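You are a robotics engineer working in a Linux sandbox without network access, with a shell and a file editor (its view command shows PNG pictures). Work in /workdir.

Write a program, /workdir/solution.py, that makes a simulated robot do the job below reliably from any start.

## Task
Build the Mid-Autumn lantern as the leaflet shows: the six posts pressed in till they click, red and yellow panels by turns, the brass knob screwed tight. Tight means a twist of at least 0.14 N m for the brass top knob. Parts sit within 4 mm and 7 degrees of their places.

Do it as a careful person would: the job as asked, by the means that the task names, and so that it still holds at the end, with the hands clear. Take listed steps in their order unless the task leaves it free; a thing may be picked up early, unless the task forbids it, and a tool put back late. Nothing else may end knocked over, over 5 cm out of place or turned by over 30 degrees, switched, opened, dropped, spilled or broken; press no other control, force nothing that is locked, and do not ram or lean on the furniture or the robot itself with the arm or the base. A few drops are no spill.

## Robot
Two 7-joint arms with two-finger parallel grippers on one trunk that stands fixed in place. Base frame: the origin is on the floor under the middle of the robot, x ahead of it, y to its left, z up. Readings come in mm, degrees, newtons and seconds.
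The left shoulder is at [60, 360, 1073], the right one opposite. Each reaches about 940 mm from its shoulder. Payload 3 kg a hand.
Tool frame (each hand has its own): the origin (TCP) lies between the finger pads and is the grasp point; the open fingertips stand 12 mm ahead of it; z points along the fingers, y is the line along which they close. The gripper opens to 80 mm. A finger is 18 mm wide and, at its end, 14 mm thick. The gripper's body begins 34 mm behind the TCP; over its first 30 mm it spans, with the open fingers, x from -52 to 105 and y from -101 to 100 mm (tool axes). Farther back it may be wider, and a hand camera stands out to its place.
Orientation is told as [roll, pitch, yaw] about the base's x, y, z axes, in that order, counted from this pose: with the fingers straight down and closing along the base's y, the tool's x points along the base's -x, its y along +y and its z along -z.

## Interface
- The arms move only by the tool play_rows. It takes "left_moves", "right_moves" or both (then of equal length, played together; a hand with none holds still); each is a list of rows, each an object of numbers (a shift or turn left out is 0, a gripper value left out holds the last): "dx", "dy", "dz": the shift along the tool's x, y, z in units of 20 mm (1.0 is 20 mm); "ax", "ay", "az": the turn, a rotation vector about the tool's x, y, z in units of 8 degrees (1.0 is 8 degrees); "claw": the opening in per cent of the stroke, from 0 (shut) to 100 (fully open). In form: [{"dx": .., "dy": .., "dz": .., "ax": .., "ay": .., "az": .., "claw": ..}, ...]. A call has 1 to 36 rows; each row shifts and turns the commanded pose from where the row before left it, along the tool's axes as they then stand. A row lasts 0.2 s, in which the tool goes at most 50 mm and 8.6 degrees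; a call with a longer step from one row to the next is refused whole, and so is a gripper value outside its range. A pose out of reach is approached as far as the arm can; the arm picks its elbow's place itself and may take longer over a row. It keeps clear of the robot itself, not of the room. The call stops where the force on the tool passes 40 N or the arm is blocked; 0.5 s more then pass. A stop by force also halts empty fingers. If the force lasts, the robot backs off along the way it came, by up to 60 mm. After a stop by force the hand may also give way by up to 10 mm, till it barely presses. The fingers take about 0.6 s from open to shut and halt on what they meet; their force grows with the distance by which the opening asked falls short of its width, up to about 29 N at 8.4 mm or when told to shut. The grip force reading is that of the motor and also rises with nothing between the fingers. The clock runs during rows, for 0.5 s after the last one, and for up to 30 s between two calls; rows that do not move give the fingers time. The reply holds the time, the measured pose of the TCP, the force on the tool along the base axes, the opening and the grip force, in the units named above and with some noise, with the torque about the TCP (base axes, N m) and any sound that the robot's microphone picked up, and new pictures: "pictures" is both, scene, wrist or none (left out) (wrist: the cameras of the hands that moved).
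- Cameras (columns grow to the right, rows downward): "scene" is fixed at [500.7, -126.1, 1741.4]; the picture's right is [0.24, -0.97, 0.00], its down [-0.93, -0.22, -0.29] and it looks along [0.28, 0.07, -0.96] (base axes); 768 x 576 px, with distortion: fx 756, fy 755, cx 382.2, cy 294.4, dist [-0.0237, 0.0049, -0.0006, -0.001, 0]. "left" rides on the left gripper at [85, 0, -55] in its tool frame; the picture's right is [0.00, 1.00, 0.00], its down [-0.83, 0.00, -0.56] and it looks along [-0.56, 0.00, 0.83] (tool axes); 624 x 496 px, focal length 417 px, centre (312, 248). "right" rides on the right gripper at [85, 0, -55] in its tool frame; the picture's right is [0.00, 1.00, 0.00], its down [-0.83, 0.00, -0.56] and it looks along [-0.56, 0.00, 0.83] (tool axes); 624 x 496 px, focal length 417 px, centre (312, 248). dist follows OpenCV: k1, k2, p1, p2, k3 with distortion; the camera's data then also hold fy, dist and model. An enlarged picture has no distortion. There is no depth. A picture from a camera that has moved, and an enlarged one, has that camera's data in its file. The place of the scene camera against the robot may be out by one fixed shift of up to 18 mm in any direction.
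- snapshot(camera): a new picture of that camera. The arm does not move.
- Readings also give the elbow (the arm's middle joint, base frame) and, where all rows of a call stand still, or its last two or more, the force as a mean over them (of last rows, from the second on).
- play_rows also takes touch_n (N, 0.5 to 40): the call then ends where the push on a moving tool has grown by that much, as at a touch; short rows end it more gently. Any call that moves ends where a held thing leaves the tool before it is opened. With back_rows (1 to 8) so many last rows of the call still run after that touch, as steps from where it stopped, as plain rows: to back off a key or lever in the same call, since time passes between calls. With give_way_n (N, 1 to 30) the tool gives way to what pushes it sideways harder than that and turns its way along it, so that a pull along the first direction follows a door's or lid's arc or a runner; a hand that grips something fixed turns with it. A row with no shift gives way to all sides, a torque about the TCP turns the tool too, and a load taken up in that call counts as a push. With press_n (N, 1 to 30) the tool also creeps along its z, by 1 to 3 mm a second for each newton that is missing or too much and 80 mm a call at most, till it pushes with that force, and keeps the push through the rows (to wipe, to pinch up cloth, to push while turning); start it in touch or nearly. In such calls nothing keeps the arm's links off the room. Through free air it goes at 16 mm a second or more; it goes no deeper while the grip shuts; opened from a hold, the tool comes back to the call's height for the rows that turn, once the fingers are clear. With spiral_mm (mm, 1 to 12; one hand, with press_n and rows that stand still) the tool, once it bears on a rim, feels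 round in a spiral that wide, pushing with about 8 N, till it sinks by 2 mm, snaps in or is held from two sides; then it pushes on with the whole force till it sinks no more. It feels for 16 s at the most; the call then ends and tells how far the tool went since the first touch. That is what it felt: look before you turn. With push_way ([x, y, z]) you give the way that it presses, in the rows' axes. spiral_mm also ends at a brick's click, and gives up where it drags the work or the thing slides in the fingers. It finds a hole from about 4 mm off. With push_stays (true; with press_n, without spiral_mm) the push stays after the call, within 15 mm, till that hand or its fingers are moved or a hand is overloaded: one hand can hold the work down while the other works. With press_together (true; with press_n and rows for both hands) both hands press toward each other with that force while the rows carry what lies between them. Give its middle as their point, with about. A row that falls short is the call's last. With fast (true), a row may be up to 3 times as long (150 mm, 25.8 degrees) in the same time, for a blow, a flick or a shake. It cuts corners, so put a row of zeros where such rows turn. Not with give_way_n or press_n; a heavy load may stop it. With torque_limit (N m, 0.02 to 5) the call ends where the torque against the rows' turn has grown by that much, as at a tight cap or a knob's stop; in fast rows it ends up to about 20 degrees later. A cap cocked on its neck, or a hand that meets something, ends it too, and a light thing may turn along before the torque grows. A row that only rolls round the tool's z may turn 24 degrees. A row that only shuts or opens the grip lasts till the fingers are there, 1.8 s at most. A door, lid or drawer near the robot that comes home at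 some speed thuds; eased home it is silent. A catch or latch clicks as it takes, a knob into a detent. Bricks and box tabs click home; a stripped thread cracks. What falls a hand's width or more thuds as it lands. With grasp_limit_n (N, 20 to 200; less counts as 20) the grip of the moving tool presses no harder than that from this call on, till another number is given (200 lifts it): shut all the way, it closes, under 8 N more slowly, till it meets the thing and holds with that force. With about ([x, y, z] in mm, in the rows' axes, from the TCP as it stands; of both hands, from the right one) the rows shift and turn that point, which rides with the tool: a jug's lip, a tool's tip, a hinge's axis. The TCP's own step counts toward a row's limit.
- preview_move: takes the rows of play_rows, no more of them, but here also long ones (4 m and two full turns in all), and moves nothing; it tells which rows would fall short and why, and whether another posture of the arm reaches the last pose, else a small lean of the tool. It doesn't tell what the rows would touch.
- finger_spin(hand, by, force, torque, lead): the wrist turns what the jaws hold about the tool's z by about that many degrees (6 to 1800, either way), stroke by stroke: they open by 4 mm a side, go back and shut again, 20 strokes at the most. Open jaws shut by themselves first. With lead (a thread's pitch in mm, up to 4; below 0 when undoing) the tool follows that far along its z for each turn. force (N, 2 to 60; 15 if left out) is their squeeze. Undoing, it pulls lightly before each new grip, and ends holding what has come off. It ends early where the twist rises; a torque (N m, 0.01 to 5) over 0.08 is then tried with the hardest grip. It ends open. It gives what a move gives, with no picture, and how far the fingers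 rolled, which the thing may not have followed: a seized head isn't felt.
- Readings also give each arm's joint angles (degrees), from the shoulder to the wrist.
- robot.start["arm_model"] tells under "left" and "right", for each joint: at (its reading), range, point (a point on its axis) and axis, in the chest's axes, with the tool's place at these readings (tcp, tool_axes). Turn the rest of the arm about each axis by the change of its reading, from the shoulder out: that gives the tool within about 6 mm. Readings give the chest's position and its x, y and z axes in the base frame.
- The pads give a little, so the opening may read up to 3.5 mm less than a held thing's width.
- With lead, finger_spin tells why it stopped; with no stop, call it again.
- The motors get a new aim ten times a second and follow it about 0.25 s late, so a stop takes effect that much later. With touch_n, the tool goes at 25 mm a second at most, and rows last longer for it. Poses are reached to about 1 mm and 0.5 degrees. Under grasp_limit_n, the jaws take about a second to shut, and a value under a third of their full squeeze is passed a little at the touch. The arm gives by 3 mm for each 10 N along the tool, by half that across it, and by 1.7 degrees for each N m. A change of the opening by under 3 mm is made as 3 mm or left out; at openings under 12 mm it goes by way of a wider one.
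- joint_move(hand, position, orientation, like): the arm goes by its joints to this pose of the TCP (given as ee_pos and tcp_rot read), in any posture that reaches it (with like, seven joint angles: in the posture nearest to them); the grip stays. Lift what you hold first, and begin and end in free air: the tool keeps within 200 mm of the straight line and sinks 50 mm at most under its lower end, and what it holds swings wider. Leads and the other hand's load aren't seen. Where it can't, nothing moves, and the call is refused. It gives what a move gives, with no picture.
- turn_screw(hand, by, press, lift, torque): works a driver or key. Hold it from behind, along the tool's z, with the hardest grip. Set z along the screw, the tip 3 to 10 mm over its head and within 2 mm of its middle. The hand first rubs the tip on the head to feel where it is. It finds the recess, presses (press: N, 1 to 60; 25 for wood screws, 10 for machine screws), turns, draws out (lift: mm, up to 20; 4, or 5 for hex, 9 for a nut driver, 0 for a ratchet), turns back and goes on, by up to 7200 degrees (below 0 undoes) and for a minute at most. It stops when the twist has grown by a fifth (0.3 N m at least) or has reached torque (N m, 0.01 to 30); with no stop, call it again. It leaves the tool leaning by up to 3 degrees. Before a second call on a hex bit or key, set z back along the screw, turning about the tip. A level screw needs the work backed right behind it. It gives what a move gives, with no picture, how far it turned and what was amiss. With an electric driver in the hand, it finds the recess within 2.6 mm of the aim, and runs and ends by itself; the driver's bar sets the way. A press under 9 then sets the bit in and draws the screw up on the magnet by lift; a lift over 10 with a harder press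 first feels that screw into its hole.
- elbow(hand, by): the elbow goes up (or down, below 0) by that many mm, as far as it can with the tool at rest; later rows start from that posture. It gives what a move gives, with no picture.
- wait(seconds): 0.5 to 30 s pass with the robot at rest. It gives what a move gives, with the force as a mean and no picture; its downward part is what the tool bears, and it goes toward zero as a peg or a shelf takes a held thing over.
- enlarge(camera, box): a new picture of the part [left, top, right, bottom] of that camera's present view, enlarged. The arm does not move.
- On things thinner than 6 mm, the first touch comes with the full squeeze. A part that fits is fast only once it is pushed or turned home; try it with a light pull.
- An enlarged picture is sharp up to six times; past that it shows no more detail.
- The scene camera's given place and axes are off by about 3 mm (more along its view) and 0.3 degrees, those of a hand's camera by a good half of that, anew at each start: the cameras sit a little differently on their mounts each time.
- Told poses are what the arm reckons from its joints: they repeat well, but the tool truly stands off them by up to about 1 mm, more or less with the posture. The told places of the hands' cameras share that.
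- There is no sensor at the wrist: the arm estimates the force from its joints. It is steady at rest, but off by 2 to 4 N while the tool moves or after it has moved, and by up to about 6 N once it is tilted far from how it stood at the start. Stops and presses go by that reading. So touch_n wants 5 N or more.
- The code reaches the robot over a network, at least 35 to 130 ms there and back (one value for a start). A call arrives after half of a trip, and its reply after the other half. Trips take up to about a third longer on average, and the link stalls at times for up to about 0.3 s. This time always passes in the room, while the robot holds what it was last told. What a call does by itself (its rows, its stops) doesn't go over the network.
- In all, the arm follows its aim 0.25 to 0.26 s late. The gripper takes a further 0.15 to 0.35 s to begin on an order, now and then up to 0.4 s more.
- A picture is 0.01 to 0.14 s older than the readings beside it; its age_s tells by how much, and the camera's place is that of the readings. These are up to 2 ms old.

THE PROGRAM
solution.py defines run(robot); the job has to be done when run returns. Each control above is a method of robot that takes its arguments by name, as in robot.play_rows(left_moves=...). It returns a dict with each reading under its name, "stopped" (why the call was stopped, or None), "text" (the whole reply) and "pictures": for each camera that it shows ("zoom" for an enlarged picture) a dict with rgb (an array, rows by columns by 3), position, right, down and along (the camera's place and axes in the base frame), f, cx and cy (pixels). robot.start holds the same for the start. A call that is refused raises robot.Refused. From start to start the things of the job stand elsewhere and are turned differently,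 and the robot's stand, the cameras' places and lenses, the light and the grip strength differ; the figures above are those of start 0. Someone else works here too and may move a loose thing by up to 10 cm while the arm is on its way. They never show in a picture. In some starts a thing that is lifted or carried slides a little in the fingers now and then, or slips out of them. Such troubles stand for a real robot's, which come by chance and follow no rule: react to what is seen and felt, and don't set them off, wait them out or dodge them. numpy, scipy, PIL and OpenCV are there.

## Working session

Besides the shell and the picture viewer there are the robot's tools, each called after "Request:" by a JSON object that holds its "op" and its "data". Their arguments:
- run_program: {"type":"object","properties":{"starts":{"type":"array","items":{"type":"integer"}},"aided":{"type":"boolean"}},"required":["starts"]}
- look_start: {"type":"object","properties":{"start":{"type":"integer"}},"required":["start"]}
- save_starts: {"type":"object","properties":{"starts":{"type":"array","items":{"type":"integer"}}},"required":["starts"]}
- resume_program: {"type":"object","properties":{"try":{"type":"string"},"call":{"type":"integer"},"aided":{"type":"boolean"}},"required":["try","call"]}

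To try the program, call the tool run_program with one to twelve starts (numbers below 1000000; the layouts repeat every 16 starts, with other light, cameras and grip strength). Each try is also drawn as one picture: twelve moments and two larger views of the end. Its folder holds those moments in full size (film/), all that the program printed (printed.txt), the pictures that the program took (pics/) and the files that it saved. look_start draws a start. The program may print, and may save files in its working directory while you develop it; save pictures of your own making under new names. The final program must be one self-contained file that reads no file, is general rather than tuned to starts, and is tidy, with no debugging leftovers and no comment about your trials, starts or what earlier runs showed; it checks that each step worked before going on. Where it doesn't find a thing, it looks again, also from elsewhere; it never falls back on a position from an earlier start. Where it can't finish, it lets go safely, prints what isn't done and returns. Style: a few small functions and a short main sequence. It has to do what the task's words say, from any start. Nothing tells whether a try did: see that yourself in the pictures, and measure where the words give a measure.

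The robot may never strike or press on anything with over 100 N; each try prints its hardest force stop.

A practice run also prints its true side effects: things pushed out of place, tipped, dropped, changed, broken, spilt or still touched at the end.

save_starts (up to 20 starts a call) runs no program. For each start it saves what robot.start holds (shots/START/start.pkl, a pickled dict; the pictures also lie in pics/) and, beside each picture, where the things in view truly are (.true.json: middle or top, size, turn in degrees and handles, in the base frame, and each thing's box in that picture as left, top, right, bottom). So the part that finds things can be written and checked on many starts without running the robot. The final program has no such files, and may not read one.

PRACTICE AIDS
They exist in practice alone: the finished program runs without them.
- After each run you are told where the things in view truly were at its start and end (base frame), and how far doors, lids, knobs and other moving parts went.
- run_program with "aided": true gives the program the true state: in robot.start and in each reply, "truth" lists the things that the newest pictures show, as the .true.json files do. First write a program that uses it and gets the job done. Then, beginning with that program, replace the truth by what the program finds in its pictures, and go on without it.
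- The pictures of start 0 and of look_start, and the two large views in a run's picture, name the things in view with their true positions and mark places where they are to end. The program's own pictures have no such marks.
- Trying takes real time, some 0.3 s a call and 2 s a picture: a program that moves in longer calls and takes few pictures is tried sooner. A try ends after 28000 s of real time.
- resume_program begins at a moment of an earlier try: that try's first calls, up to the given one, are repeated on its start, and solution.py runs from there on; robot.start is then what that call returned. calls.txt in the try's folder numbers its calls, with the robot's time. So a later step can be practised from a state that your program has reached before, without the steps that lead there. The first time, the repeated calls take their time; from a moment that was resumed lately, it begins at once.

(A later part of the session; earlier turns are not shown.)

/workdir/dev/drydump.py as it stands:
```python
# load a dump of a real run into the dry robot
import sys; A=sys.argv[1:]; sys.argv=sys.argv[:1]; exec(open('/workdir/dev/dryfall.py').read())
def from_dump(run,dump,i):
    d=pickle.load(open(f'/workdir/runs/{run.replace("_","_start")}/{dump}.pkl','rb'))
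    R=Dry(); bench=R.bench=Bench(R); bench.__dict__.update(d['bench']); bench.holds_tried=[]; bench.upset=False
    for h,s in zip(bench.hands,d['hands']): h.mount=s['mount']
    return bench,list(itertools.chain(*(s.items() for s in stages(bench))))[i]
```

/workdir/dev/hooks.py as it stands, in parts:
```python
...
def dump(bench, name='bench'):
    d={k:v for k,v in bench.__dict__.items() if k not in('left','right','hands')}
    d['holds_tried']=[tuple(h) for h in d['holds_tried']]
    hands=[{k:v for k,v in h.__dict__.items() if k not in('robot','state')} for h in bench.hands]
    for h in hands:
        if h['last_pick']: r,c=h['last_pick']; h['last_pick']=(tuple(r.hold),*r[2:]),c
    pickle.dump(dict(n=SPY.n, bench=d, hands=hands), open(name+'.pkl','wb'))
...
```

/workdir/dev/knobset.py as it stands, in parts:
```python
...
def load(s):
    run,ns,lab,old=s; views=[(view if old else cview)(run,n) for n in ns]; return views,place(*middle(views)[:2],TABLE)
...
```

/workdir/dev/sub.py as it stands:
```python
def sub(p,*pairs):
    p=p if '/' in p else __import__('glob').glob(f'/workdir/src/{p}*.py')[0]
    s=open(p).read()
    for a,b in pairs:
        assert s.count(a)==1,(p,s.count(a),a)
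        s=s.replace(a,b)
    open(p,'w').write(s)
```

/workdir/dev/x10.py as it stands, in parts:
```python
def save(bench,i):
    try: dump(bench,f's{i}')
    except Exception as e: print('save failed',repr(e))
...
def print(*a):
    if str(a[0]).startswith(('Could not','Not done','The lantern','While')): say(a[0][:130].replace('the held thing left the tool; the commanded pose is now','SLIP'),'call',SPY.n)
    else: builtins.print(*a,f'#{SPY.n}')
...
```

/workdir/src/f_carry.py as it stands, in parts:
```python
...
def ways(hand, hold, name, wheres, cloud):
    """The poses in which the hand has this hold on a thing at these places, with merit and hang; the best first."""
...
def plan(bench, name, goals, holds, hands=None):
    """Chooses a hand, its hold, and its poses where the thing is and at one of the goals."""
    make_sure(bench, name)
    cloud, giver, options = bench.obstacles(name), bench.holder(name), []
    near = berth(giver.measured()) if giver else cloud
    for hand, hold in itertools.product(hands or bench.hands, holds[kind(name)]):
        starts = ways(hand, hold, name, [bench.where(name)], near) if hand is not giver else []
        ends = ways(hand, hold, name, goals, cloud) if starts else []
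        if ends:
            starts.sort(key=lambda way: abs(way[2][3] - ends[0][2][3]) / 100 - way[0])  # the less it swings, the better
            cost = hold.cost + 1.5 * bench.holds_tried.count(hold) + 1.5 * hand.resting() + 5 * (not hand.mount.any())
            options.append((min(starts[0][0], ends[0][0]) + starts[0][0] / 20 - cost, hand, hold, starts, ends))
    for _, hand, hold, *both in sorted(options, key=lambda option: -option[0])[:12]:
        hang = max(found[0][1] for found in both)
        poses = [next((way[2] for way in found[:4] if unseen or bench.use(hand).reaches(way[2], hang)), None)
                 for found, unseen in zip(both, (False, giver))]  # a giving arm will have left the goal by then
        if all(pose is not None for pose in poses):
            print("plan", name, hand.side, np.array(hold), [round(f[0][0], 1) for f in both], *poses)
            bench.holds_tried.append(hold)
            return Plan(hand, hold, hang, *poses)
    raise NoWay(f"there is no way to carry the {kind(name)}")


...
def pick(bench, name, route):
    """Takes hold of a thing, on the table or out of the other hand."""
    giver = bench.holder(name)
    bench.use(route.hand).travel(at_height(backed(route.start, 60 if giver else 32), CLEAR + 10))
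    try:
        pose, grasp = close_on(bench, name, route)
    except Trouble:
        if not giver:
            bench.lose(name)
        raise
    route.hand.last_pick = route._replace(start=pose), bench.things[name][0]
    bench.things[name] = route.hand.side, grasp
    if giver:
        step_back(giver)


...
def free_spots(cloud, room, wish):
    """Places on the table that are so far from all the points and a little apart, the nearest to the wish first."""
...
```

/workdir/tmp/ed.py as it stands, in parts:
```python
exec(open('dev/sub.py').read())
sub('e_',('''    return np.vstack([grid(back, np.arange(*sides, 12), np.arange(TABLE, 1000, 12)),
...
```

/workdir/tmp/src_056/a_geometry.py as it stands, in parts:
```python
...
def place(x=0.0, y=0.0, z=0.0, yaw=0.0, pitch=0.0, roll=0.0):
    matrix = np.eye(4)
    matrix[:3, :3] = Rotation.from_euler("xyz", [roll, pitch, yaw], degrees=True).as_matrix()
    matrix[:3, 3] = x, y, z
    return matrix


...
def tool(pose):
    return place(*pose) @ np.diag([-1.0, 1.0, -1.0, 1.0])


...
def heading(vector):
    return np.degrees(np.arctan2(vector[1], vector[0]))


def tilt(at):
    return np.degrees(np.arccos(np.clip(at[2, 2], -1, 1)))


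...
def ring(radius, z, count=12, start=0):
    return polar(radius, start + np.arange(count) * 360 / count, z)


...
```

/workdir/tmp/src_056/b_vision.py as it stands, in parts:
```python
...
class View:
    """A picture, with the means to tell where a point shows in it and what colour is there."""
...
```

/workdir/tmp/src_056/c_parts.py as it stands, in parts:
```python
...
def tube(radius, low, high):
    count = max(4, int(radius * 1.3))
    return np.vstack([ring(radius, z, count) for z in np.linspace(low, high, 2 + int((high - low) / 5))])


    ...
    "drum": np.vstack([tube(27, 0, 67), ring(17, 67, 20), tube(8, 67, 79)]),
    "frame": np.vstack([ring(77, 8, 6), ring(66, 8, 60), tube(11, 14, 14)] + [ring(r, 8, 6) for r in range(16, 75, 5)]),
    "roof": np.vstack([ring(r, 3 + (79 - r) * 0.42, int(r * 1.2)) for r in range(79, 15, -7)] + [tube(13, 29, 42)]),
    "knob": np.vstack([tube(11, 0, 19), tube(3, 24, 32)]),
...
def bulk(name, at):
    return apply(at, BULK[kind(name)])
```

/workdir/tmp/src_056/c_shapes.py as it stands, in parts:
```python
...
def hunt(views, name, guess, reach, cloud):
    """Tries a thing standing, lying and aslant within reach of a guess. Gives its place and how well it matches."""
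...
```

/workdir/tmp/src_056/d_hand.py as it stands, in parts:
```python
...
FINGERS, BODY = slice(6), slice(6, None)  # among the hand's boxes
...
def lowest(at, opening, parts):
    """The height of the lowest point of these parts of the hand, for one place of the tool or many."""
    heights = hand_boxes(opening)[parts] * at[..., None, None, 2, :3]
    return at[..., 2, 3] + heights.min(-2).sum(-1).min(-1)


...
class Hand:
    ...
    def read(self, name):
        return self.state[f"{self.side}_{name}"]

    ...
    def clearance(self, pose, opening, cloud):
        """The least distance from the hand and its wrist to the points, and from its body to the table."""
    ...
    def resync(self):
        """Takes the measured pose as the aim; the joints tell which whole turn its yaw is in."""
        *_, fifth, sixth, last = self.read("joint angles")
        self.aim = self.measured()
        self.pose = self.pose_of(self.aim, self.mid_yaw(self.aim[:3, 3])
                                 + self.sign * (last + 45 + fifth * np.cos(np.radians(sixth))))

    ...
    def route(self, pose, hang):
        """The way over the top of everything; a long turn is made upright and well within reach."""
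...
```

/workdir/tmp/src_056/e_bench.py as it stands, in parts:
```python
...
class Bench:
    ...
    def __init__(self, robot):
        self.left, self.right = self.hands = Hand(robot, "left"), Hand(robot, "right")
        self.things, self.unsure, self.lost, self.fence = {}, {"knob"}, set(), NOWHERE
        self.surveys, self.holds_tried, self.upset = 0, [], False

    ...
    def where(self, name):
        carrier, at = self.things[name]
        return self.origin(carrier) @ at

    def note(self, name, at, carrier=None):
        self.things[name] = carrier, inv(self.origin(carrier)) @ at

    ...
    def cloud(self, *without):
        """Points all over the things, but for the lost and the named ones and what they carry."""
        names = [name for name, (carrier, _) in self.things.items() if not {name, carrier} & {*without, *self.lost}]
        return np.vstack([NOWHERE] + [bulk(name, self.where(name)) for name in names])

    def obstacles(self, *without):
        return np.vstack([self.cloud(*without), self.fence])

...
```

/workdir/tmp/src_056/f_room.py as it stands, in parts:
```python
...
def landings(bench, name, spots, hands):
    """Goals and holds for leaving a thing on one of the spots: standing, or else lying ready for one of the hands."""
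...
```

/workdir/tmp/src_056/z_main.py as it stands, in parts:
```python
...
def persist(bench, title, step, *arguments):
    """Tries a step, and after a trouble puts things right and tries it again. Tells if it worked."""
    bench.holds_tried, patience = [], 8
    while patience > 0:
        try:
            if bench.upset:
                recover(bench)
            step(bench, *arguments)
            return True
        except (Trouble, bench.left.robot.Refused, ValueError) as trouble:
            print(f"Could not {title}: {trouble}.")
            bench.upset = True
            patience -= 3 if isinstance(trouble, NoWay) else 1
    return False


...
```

```bash
cd /workdir && grep -h "picked\|located" runs/059_start163/full.txt runs/060_start7/full.txt | cut -c1-150; python - <<'E'
import pickle,numpy as np,json
exec(open('src/a_geometry.py').read())
d=pickle.load(open('runs/058_start163/s3.pkl','rb')); b=d['bench']
for k,(c,at) in b['things'].items():
    if not k[-1].isdigit(): print(k,c,at[:3,3].round(1))
print(b.keys(), d['hands'][0].keys(), d['hands'][0]['mount'])
for n in (112,175): print(json.load(open(f'runs/057_start163/pics/{n}_zoom.json')))
E
sed -n 104,114p runs/057_start163/calls.txt; cat src/b_vision.py | sed -n 1,75p
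```

```text
picked drum 50.2 [ 0.18 -0.17  0.5 ] #116
   located drum 0.76 [622.84 220.48 748.5 ] tilt 93 heading -116 #138
picked drum 14.8 [-0.16 -0.03  0.22] #148
   located drum 0.7 [620.79 222.83 757.35] tilt 0 heading 0 #173
picked drum 14.8 [ 0.49  1.47 -0.63] #184
picked drum 51.8 [-0.52 -0.44  0.62] #211
   located drum 0.74 [620.07 171.91 748.1 ] tilt 92 heading -117 #235
picked drum 13.3 [-1.84 -0.36 -1.18] #244
   located drum 0.67 [620.18 175.06 757.35] tilt 0 heading 0 #273
picked drum 14.8 [-2.11 -1.03  0.3 ] #283
base None [817.8 -43.9 720. ]
rod base [0. 0. 0.]
frame None [639.8  90.1 720.1]
roof None [806.3 194.3 720. ]
post rack None [ 838.7 -292.6  720. ]
panel rack None [ 691.8 -305.1  720. ]
drum None [673.2 378.6 720. ]
candle base [ 0.5 -0.6 17. ]
knob None [650.  -45.7 720. ]
dict_keys(['things', 'unsure', 'lost', 'fence', 'surveys', 'holds_tried', 'upset']) dict_keys(['side', 'sign', 'shoulder', 'white', 'mount', 'heard', 'last_pick', 'aim', 'pose', 'lens']) [ 3.15138244 -2.15689537  1.46799597  0.10551569  0.02494251  0.10777014]
{'position': [547.5, -65.2, 1073.1], 'right': [-0.5638, -0.8258, -0.0046], 'down': [-0.8258, 0.5638, 0.0006], 'along': [0.0021, 0.0041, -1.0], 'f': 1985.1, 'cx': 733.6, 'cy': 671.9, 'age_s': 0.092}
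{'position': [509.9, -16.2, 1071.1], 'right': [-0.5387, -0.8425, 0.0001], 'down': [-0.8425, 0.5387, 0.002], 'along': [-0.0017, 0.0011, -1.0], 'f': 1896.4, 'cx': 714.7, 'cy': 668.9, 'age_s': 0.08}
104 213.6 s preview_move
105 213.7 s preview_move
106 218.7 s play_rows
107 220.3 s play_rows
108 228.8 s play_rows
109 231.1 s play_rows
110 232.9 s play_rows
111 234.5 s play_rows
112 236.7 s play_rows
113 240.9 s play_rows
114 242.9 s play_rows

# ---------------------------------------------------------------- pictures

class View:
    """A picture, with the means to tell where a point shows in it and what colour is there."""

    def __init__(self, picture, white, mount):
        self.told_eye = np.array(picture["position"], float)
        self.told_axes = np.array([picture["right"], picture["down"], picture["along"]], float)
        self.f, self.centre = picture["f"], np.array([picture["cx"], picture["cy"]]) - 0.5
        self.rgb = cv2.GaussianBlur((picture["rgb"] + np.float32(8)) / np.float32(white), (0, 0), 0.9)
        self.size = np.array(self.rgb.shape[1::-1])
        self.correct(mount)
        r, g, b = np.log(self.rgb).transpose(2, 0, 1)
        above = lambda value, limit, blur: np.clip((value - limit) / blur + 0.5, 0, 1)
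        warmth = r - g + 0.1 * above(self.rgb[..., 0] * white[0], 252, 10)  # red is the first to be overexposed
        self.colours = {
            "red": above(r - g + 0.9 * np.minimum(b - g, 0), 0.13, 0.08),
            "green": above(g - r, 0.13, 0.1),
            "gold": above(g - b, 0.25, 0.12) * above(warmth, 0.05, 0.08),
            "white": above(g, -0.15, 0.1) * above(warmth, 0.045, 0.04) * above(b - g, -0.25, 0.1),
        }
        self.colours["brass"] = np.maximum(self.colours["gold"], self.colours["white"])  # it may gleam
        self.colours["bare"] = above(-np.hypot(r - g, b - g), -0.13, 0.06) * (1 - self.colours["white"])

    def correct(self, mount):
        self.eye = self.told_eye + mount[:3] @ self.told_axes
        self.axes = Rotation.from_rotvec(mount[3:], degrees=True).as_matrix() @ self.told_axes

    def pixels(self, points):
        local = (points - self.eye) @ self.axes.T
        return self.centre + self.f * local[..., :2] / np.maximum(local[..., 2:], 1)

    def shows(self, pixels):
        return ((pixels >= 1) & (pixels <= self.size - 2)).all(-1)

    def colour(self, name, points):
        """How much each point has the named colour; NaN where it is out of sight or behind the open fingers."""
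        pixels = self.pixels(points)
        across, down = np.moveaxis((pixels - self.centre) / self.f, -1, 0)
        u, v = np.moveaxis(np.clip(pixels + 0.5, 0, self.size - 1).astype(int), -1, 0)
        return np.where(self.shows(pixels) & ((down < 0.27) | (abs(across) < 0.36)), self.colours[name][v, u], np.nan)


def table_colour(picture):
    pixels = picture["rgb"][100:350].reshape(-1, 3) + 8.0
    white = np.median(pixels, 0)
    for limit in (0.2, 0.1, 0.07):
        white = np.median(pixels[np.ptp(np.log(pixels / white), axis=1) < limit], 0)
    return white


def weighed(found, weight, least):
    """The weighted mean of each row of findings; NaN is a point not seen, and seeing too few counts against it."""
    return abs(weight) * np.nansum(found if weight > 0 else 1 - found, 1) / np.maximum(np.isfinite(found).sum(1), least)


def likeness(views, marks, spots):
    """For each spot (x, y, yaw): how well the marks (colour, weight, points) match, up to 1."""
    cos, sin = np.cos(np.radians(spots[:, 2:])), np.sin(np.radians(spots[:, 2:]))
    score = 0
    for colour, weight, (x, y, z) in [(c, w, p.T) for c, w, p in marks]:
        points = np.stack(np.broadcast_arrays(
            spots[:, :1] + cos * x - sin * y, spots[:, 1:2] + sin * x + cos * y, TABLE + z), -1)
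        score += weighed(np.hstack([view.colour(colour, points) for view in views]), weight, 0.9 * len(x))
    return score / sum(abs(weight) for _, weight, _ in marks)


def search(views, name, area, yaw=0, taken=NOWHERE):
    """The place on the table where a thing's marks match best, turned least from the yaw, and how well they do."""
    period, marks = MARKS[name]
    spots = grid(np.arange(*area[0], 5), np.arange(*area[1], 5), 0)
    seed = likeness(views, marks[:1], spots) * (KDTree(taken[:, :2]).query(spots[:, :2])[0] > 12)
    spots = spots[np.argsort(-seed)[:1 + (seed > 0.7 * seed.max()).sum()]]
    spots = (spots[:, None] + grid(0, 0, yaw + np.arange(-period / 2, period / 2, 6))).reshape(-1, 3)
```

```bash
cd /workdir && cat > tmp/d3.py <<'E'
exec(open('/workdir/dev/drydump.py').read())
import json
from PIL import Image
bench,(label,step)=from_dump('058_163','s3',4)
d=pickle.load(open('runs/058_start163/s3.pkl','rb'))
bench.things['drum']='base',place(z=37); bench.note('frame',place(630,100,720))
def V(n):
    p=json.load(open(f'runs/057_start163/pics/{n}_zoom.json')); p['rgb']=np.array(Image.open(f'runs/057_start163/pics/{n}_zoom.png').convert('RGB')); return View(p,d['hands'][0]['white'],d['hands'][0]['mount'])
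zs=sorted(int(f.split('/')[-1].split('_')[0]) for f in glob.glob('runs/057_start163/pics/*_zoom.png')); zs=[z for z in zs if z>=112]
verbose=True
for i in range(0,min(len(zs),20),4):
    at,score=hunt([V(n) for n in zs[i:i+4]],'knob',bench.where('knob'),90,bench.cloud('knob'))
    print(zs[i],round(score,2),bulk('knob',at).mean(0),'tilt',tilt(at).round(),'head',heading(at[:,2]).round(), 'low',bulk('knob',at)[:,2].min())
    bench.note('knob',at); bench.unsure.discard('knob')
    spots=free_spots(bench.obstacles('knob'),45,(680,250))[:4]
    for goals,holds in landings(bench,'knob',spots,bench.hands):
        try: r=_plan(bench,'knob',goals,holds); print('   clear',r.hand.clearance(r.start,r.hold.width+r.hold.spare,bench.obstacles('knob')),'tips',lowest(tool(r.start),r.hold.width+r.hold.spare,FINGERS)); break
        except NoWay: pass
E
python tmp/d3.py | cut -c1-220
```

```text
      postures [0.59, 0.71, 0.62, 0.64]
112 0.71 [649.31 -41.33 731.  ] tilt 90.0 head 69.0 low 720.0
plan knob left [ 3.5  9.5  0.  90.  21.  14.   0.   0. ] [10.7, 11.2] [ 648.34  -43.86  734.5  -110.99    0.      0.  ] [680.43 250.25 734.5   30.     0.     0.  ]
   clear 19.5 tips 722.5
      postures [0.61, 0.73, 0.6, 0.65]
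175 0.73 [612.31   5.92 731.  ] tilt 90.0 head -148.0 low 720.0
plan knob left [ -5.51  13.5    0.   -44.    21.    14.     0.     0.  ] [-0.6, 8.4] [ 611.22    5.23  736.51 -148.23   46.      0.  ] [680.   251.58 737.5  -90.   -28.     0.  ]
   clear 2.7541471402500974 tips 721.7
      postures [0.61, 0.73, 0.6, 0.64]
240 0.73 [612.26   5.93 731.  ] tilt 90.0 head -148.0 low 720.0
plan knob left [ -5.51  13.5    0.   -44.    21.    14.     0.     0.  ] [-0.7, 8.4] [ 611.16    5.25  736.51 -148.28   46.     -0.  ] [680.   251.58 737.5  -90.   -28.     0.  ]
   clear 2.710203328948353 tips 721.7
      postures [0.61, 0.72, 0.6, 0.65]
303 0.72 [612.52   5.82 731.  ] tilt 90.0 head -148.0 low 720.0
plan knob left [ -5.51  13.5    0.   -44.    21.    14.     0.     0.  ] [-0.5, 8.4] [ 611.42    5.14  736.51 -148.27   46.     -0.  ] [680.   251.58 737.5  -90.   -28.     0.  ]
   clear 2.9427491114903432 tips 721.7
      postures [0.61, 0.72, 0.6, 0.65]
366 0.72 [612.47   6.   731.  ] tilt 90.0 head -148.0 low 720.0
plan knob left [ -5.51  13.5    0.   -44.    21.    14.     0.     0.  ] [-0.6, 8.4] [ 611.37    5.32  736.51 -148.3    46.      0.  ] [680.   251.58 737.5  -90.   -28.     0.  ]
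   clear 2.762261907874688 tips 721.7
```

```bash
cd /workdir && python - <<'E'
from PIL import Image
import numpy as np
ims=[Image.open(f'runs/057_start163/film/{f}.png').convert('RGB') for f in ('05_229s','06_378s','07_505s','08_725s','09_906s','11_1282s')]
print(ims[0].size)
ims=[np.array(i.crop((270,270,480,420)).resize((630,450),Image.LANCZOS)) for i in ims]
Image.fromarray(np.vstack([np.hstack(ims[:3]),np.hstack(ims[3:])])).resize((1420,676)).save('tmp/m.png')
E
```

```text
(640, 400)
```

View /workdir/tmp/m.png

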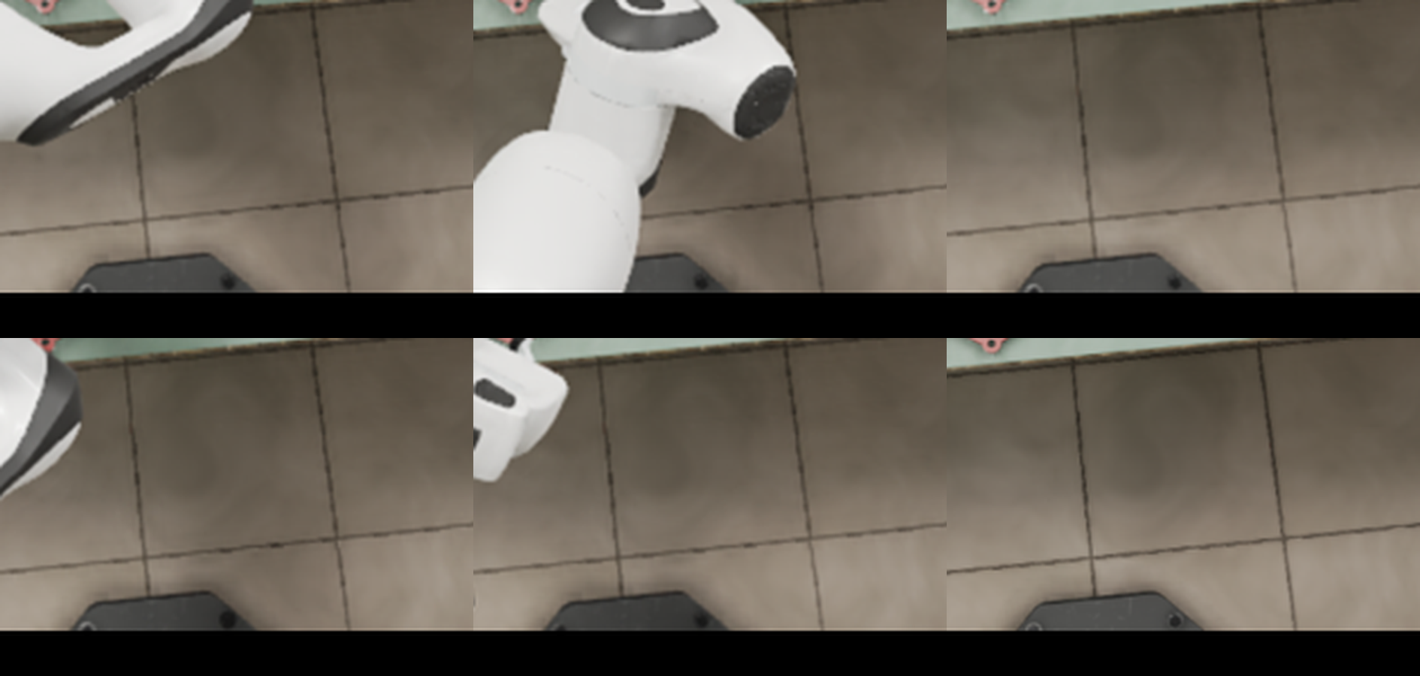

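```bash
cd /workdir && python - <<'E'
exec(open('dev/sub.py').read())
sub('e_b',("""        self.surveys, self.holds_tried, self.upset = 0, [], False""","""        self.surveys, self.holds_tried, self.failed_poses, self.upset = 0, [], [], False"""))
sub('z_m',("""    bench.holds_tried, patience = [], 8""","""    bench.holds_tried, bench.failed_poses, patience = [], [], 8"""))
sub('f_c',("""    except Trouble:
        if not giver:""","""    except Trouble:
        bench.failed_poses.append(route.start)
        if not giver:"""),
("""        ends = ways(hand, hold, name, goals, cloud) if starts else []""","""        starts = [way for way in starts if all(norm(way[2] - pose) > 2 for pose in bench.failed_poses)]
        ends = ways(hand, hold, name, goals, cloud) if starts else []"""))
sub('c_p',("""    "frame": np.vstack([ring(77, 8, 6), ring(66, 8, 60), tube(11, 14, 14)] + [ring(r, 8, 6) for r in range(16, 75, 5)]),
""","""    "frame": np.vstack([*np.linspace(ring(74, 8, 6), ring(74, 8, 6, 60), 11), *ring(9, 8, 8) + ring(68, 0, 6)[:, None],
                        tube(11, 14, 14)] + [ring(r, 8, 6) for r in range(16, 75, 5)]),
"""))
import pickle,numpy as np
exec(open('src/a_geometry.py').read())
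d=pickle.load(open('runs/058_start163/s3.pkl','rb')); b=d['bench']
b['things']['drum']='base',place(z=37); b['things']['frame']=None,place(630,100,720); b['things']['knob']=None,place(612,6,720); d['n']=159
pickle.dump(d,open('runs/057_start163/s4.pkl','wb'))
E
cat > tmp/x20.py <<'E'
def before(bench,i):
    if i==FIRST:
        for h in bench.hands: h.resync()
E
python dev/resume.py 057_163:s4:4:5 tmp/x20.py; sh dev/dryall.sh
```

```text
1735 lines
resume 057_start163 call 159
0 base [635.  30.] caL45|drL45|frL0 (38>664,220) knL-70 (122>680,330) baL-35|knL-44 (42>690,282) knL0 calls 360 16 s
1 base [635. -50.] caL45|drL45|frL0 (38>664,140) knL-110 (42>680,280) baL-35|knL-44 (42>690,202) knL0 calls 363 19 s
2 base [635. -40.] caL45|drL45|frL0 (38>664,140) knL-44 (42>680,292) baL35|knL0 calls 354 6 s
3 base [ 635. -100.] caL45|drL45|frL0 (38>596,90) knL90 (39>680,230) baL35|knL-44 (42>690,152) knL0 calls 362 31 s
4 base [635.  -0.] caL45|drL45|frL0 (38>664,180) knL-90 (39>680,330) baL35|knL-44 (42>690,252) knL0 calls 365 18 s
5 base [635. -10.] caL45|drL45|frL0 (38>664,180) knL90 (39>680,320) baL-20|knL-44 (42>690,242) knL0 calls 359 29 s
6 base [ 635. -100.] caR45|drR45|frL0 (38>596,80) knL-44 (42>680,232) baR-20|knL0 calls 349 10 s
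7 base [ 635. -100.] caL45|drL55|frL0 (38>596,80) knL-90 (39>680,230) baR-20|knL-44 (42>690,152) knL0 calls 360 22 s
8 base [635.   0.] caL45|drL45|frL0 (38>664,250) knL-70 (127>680,360) baL-35|knL-44 (42>690,252) knL0 calls 359 15 s
9 base [635. -40.] caL45|drL45|frL0 (38>664,150) knL-90 (39>680,290) baL-35|knL-44 (42>690,212) knL0 calls 360 26 s
10 base [635. -90.] caL45|drL45|frL0 (38>664,100) knL110 (42>680,240) baL-35|knL-44 (42>690,162) knL0 calls 361 26 s
11 base [ 635. -100.] caL45|drL45|frL0 (38>596,90) knL-90 (39>680,230) baL35|knL-44 (42>690,152) knL0 calls 359 33 s
12 base [635.   0.] caL45|drL45|frL0 (38>664,190) knL110 (47>680,330) baL-20|knL-44 (42>690,252) knL0 calls 358 14 s
13 base [635.  10.] caL45|drL45|frL0 (38>664,200) knL90 (39>680,340) baL35|knL-44 (42>690,262) knL0 calls 359 14 s
14 base [ 635. -100.] caL45|drL55|frL0 (38>664,150) knL-110 (42>640,260) baR20|knL-44 (42>690,152) knL0 calls 364 17 s
   15 press in post 4   clear 1.9 [ 854. -263.  843.    3.  -12.   -0.]
15 base [635. -50.] caL45|drL45|knL-44 (42>680,282) baL-20|knL0 calls 343 6 s
```

Request:
{"op": "resume_program", "data": {"try": "057_start163", "call": 158}}

```text
start 163: the program ran to its end; ended at 500 s after 69 calls; force stops 0; side effects: none; picture: runs/061_start163/film.png
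truly, at the start (base frame, mm): lantern base middle [817.0, -45.0, 822.0], turned -87.0 degrees; red silk panel middle [727.0, -219.0, 790.0], turned -19.0 degrees; yellow silk panel middle [690.0, -325.0, 790.0], turned -19.0 degrees; red silk panel middle [715.0, -253.0, 790.0], turned -19.0 degrees; shadow drum middle [672.0, 384.0, 759.0], turned 96.0 degrees; yellow silk panel middle [678.0, -361.0, 790.0], turned -19.0 degrees; red silk panel middle [703.0, -289.0, 790.0], turned -19.0 degrees; yellow silk panel middle [665.0, -399.0, 790.0], turned -19.0 degrees; green lantern roof middle [805.0, 195.0, 741.0], turned -90.0 degrees; electric candle middle [596.0, 238.0, 762.0], turned -6.0 degrees; six-sided top frame middle [640.0, 90.0, 727.0], turned -80.0 degrees; bamboo post middle [863.0, -194.0, 797.0], turned -14.0 degrees; bamboo post middle [853.0, -235.0, 797.0], turned -14.0 degrees; bamboo post middle [842.0, -275.0, 797.0], turned -14.0 degrees; bamboo post middle [832.0, -316.0, 797.0], turned -14.0 degrees; bamboo post middle [822.0, -357.0, 797.0], turned -14.0 degrees
truly, at the end (base frame, mm): lantern base middle [645.0, -104.0, 822.0], turned -83.0 degrees; red silk panel middle [727.0, -219.0, 790.0], turned -19.0 degrees; yellow silk panel middle [690.0, -325.0, 790.0], turned -19.0 degrees; red silk panel middle [715.0, -253.0, 790.0], turned -19.0 degrees; shadow drum middle [646.0, -104.0, 797.0], turned 69.0 degrees; yellow silk panel middle [678.0, -361.0, 790.0], turned -19.0 degrees; red silk panel middle [703.0, -289.0, 790.0], turned -19.0 degrees; yellow silk panel middle [665.0, -399.0, 790.0], turned -19.0 degrees; green lantern roof middle [805.0, 195.0, 741.0], turned -90.0 degrees; electric candle middle [645.0,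 -103.0, 778.0], turned -118.0 degrees; six-sided top frame middle [630.0, 100.0, 727.0], turned -60.0 degrees; bamboo post middle [863.0, -194.0, 797.0], turned -14.0 degrees; bamboo post middle [853.0, -235.0, 797.0], turned -14.0 degrees; bamboo post middle [842.0, -275.0, 797.0], turned -14.0 degrees; bamboo post middle [832.0, -316.0, 797.0], turned -14.0 degrees; bamboo post middle [822.0, -357.0, 797.0], turned -14.0 degrees
The lantern is built. call 228
```

```bash
cd /workdir && grep -v "^ *measured\|postures" runs/061_start163/full.txt | cut -c1-200; sed -n 135,150p runs/057_start163/calls.txt | tr '\n' ';'
```

```text
== 4 bring the base within reach call 159 t 323.9 #159
way [726.38 -56.95 720.  ] [ 635. -100.  720.] [14. 22. 31. 39. 47. 55. 64. 70. 66. 62. 59. 55. 55. 48. 42. 36. 30. 28. 28. 29. 30. 31. 32. 34.] #159
   located knob 0.73 [612.62   5.54 731.  ] tilt 90 heading -149 #180
plan knob left [10.   9.5  0.  90.  21.  14.   0.   3. ] [6.0, 11.2] [616.27   4.68 740.66  30.51   0.    15.  ] [680.43 230.25 741.    30.     0.     0.  ] #185
picked knob 21.3 [-0.31  0.47  0.58] #191
plan base left [  0.  190.  180.   35.    4.7  25.    0.    0. ] [6.9, 7.7] [ 817.76  -43.91  910.   -207.32   35.      0.  ] [ 635.   -100.    910.   -200.67   35.      0.  ] #200
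picked base 4.7 [-0.07 -0.2   0.44] #206
== 5 check the right camera call 212 t 459.8 #212
right mount [ 1.03  1.93 -0.15 -0.02  0.15 -0.04] 0.7625 [ 645.72 -103.81  720.01] -23.444334235521627 #224
The lantern is built. call 228
135 274.3 s snapshot;136 274.4 s preview_move;137 276.2 s play_rows;138 277.4 s play_rows;139 277.5 s snapshot;140 277.6 s preview_move;141 279.4 s play_rows;142 280.6 s play_rows;143 280.8 s snapshot;144 311.0 s preview_move;145 312.8 s play_rows;146 314.0 s play_rows;147 314.1 s enlarge;148 314.2 s preview_move;149 316.2 s play_rows;150 317.4 s play_rows;
```

```bash
cd /workdir && cat dev/x14.py dev/x17.py; for r in runs/04[3-9]_* runs/05[0-8]_*; do f=$r/printed.txt; if [ -f $f ] && grep -q "Could not" $f; then echo "$(basename $r): $(grep 'Could not' $f | sed -e 's/Could not //; s/the [a-z]* arm did not get there: //; s/stopped in row [0-9]* ([a-z]* hand): //; s/the held thing left.*/SLIP/; s/SLIP.*/SLIP/; s/\. call.*//' | cut -c1-70 | uniq | head -3 | tr '\n' '|') => $(tail -1 $f | cut -c1-16)"; fi; done | grep -v "^056\|^04[4-8]\|^051"
```

```text
import random
def before(bench,i):
    """practice drops: one in each of some steps"""
    global DROPS
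    if 'DROPS' not in globals():
        random.seed(int(SPY.start['left_ee_pos'][0]*10)+SEED)
        DROPS={random.choice((2,3)),random.randrange(6,9),random.randrange(9,12),random.randrange(12,15),random.randrange(15,18)}
    SPY.armed=lambda: bench.carried_by('left') or bench.carried_by('right')
    if i in DROPS: DROPS.remove(i); SPY.drop=random.choice((2,3,3,4,5,7,10))
def work_through(bench,stage):
    while title := next((title for title in stage if persist(bench, title, *stage[title])), None): del stage[title]
    for title,step in stage.items():
        say('GIVEN UP',title)
        if step[0] is not install: return False
        if step[1] in bench.lost: bench.lost.remove(step[1]); del bench.things[step[1]]
    return True
_persist2=persist; TRIED={}
def persist(bench,title,*a):
    TRIED[title]=TRIED.get(title,0)+1
    return _persist2(bench,title,*a)
_say=say; SAID=set()
def say(*a):
    if a[0] in SAID and 'GIVEN' not in a[0]: builtins.print(*a)
    else: SAID.add(a[0]); _say(*a)
SEED=0
def before(bench,i):
    """practice drops of the candle and the drum"""
    if i==0: random.seed(int(SPY.start['left_ee_pos'][0]*10)+int(SPY.start['pictures']['scene']['rgb'].sum()%1000))
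    SPY.armed=lambda: bench.carried_by('left') or bench.carried_by('right')
    if i in STEPS: SPY.drop=random.choice((2,3,4,5,7,10,14,20,27))
STEPS={2,3}; LAST=3
043_start82: screw the knob tight: SLIP| => The lantern is b
043_start87: bring the base within reach: it is not between the fingers| => The lantern is b
043_start89: screw the knob tight: SLIP| => The lantern is b
043_start90: slide in panel 2: it does not go into its place|slide in panel 4: it does not go into its place|screw the knob tight: the rod is not where it should be| => The lantern is b
049_start100: bring the base within reach: it is not between the fingers| => The lantern is b
049_start101: put on the roof: SLIP| => The lantern is b
049_start102: slide in panel 2: the panel is not where it should be| => The lantern is b
049_start103: press in post 2: SLIP|press in post 2: the base is not where it should be|slide in panel 1: SLIP| => The lantern is b
049_start92: put on the drum: SLIP| => 
049_start93: slide in panel 4: the panel is not where it should be|slide in panel 6: the fingers met something on the way down| => The lantern is b
049_start95: press in post 1: the base is not where it should be| => The lantern is b
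049_start96: slide in panel 3: the fingers met something on the way down|slide in panel 4: the panel is not where it should be|slide in panel 5: the panel is not where it should be| => The lantern is b
049_start97: screw the knob tight: it is not between the fingers| => The lantern is b
049_start99: put on the frame: the fingers met something on the way down| => The lantern is b
050_start104: screw the knob tight: SLIP|screw the knob tight: there is no way to carry the knob| => Not done: screw 
050_start106: bring the base within reach: SLIP|bring the base within reach: it is not between the fingers|screw the knob tight: SLIP| => The lantern is b
050_start107: put on the drum: SLIP|bring the base within reach: SLIP| => The lantern is b
052_start117: bring the base within reach: it is not between the fingers.|bring the base within reach: SLIP| => The lantern is b
052_start118: bring the base within reach: SLIP|put on the roof: it is not between the fingers.|screw the knob tight: there is no way to carry the knob.| => Not done: screw 
052_start119: bring the base within reach: SLIP|screw the knob tight: the knob is not where it should be.|screw the knob tight: SLIP| => The lantern is b
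052_start120: screw the knob tight: SLIP| => The lantern is b
052_start121: bring the base within reach: SLIP|put on the roof: SLIP|put on the roof: the roof is not where it should be.| => The lantern is b
052_start122: bring the base within reach: it is not between the fingers.| => The lantern is b
052_start124: put on the candle: SLIP|put on the drum: SLIP| => The lantern is b
052_start126: screw the knob tight: SLIP|screw the knob tight: there is no way to carry the knob.| => Not done: screw 
052_start127: bring the base within reach: SLIP|put on the frame: SLIP|screw the knob tight: SLIP| => The lantern is b
053_start129: put on the drum: SLIP|put on the drum: the fingers met something on the way down| => The lantern is b
053_start132: screw the knob tight: SLIP| => The lantern is b
053_start133: press in post 4: SLIP| => The lantern is b
053_start136: put on the drum: it is not between the fingers| => The lantern is b
053_start137: bring the base within reach: the fingers met something on the way down| => The lantern is b
053_start138: bring the base within reach: SLIP|bring the base within reach: it met something on the way down| => Not done: bring 
053_start139: put on the drum: it is not between the fingers| => The lantern is b
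054_start140: put on the drum: it is not between the fingers| => The lantern is b
054_start142: put on the roof: it is not between the fingers| => The lantern is b
054_start144: screw the knob tight: SLIP| => The lantern is b
054_start145: put on the drum: it is not between the fingers|screw the knob tight: SLIP| => The lantern is b
054_start146: screw the knob tight: SLIP| => The lantern is b
054_start147: screw the knob tight: it is not between the fingers| => The lantern is b
055_start151: bring the base within reach: SLIP| => The lantern is b
055_start156: bring the base within reach: SLIP|press in post 2: SLIP|put on the frame: there is no way to carry the frame| => Not done: put on
055_start157: put on the drum: SLIP|slide in panel 5: SLIP|slide in panel 5: there is no way to carry the panel| => Not done: slide 
055_start158: press in post 2: SLIP| => The lantern is b
055_start159: screw the knob tight: it is not between the fingers| => The lantern is b
055_start160: put on the drum: SLIP|put on the drum: the drum is not where it was|put on the drum: the drum cannot be found| => Not done: put on
057_start163: bring the base within reach: it is not between the fingers.|bring the base within reach: the fingers met something on the way down| => Not done: bring 
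057_start172: bring the base within reach: it is not between the fingers.| => The lantern is b
058_start163: put on the drum: SLIP|put on the drum: there is no way to carry the drum| => Not done: put on
```

```bash
cd /workdir && cp -r src tmp/src_061 && python dev/final.py && cp solution.py tmp/solution_pre062.py && python dev/build.py dev/hooks.py src/z_main.py dev/x10.py
```

```text
1628 lines; longest 120
1726 lines
```

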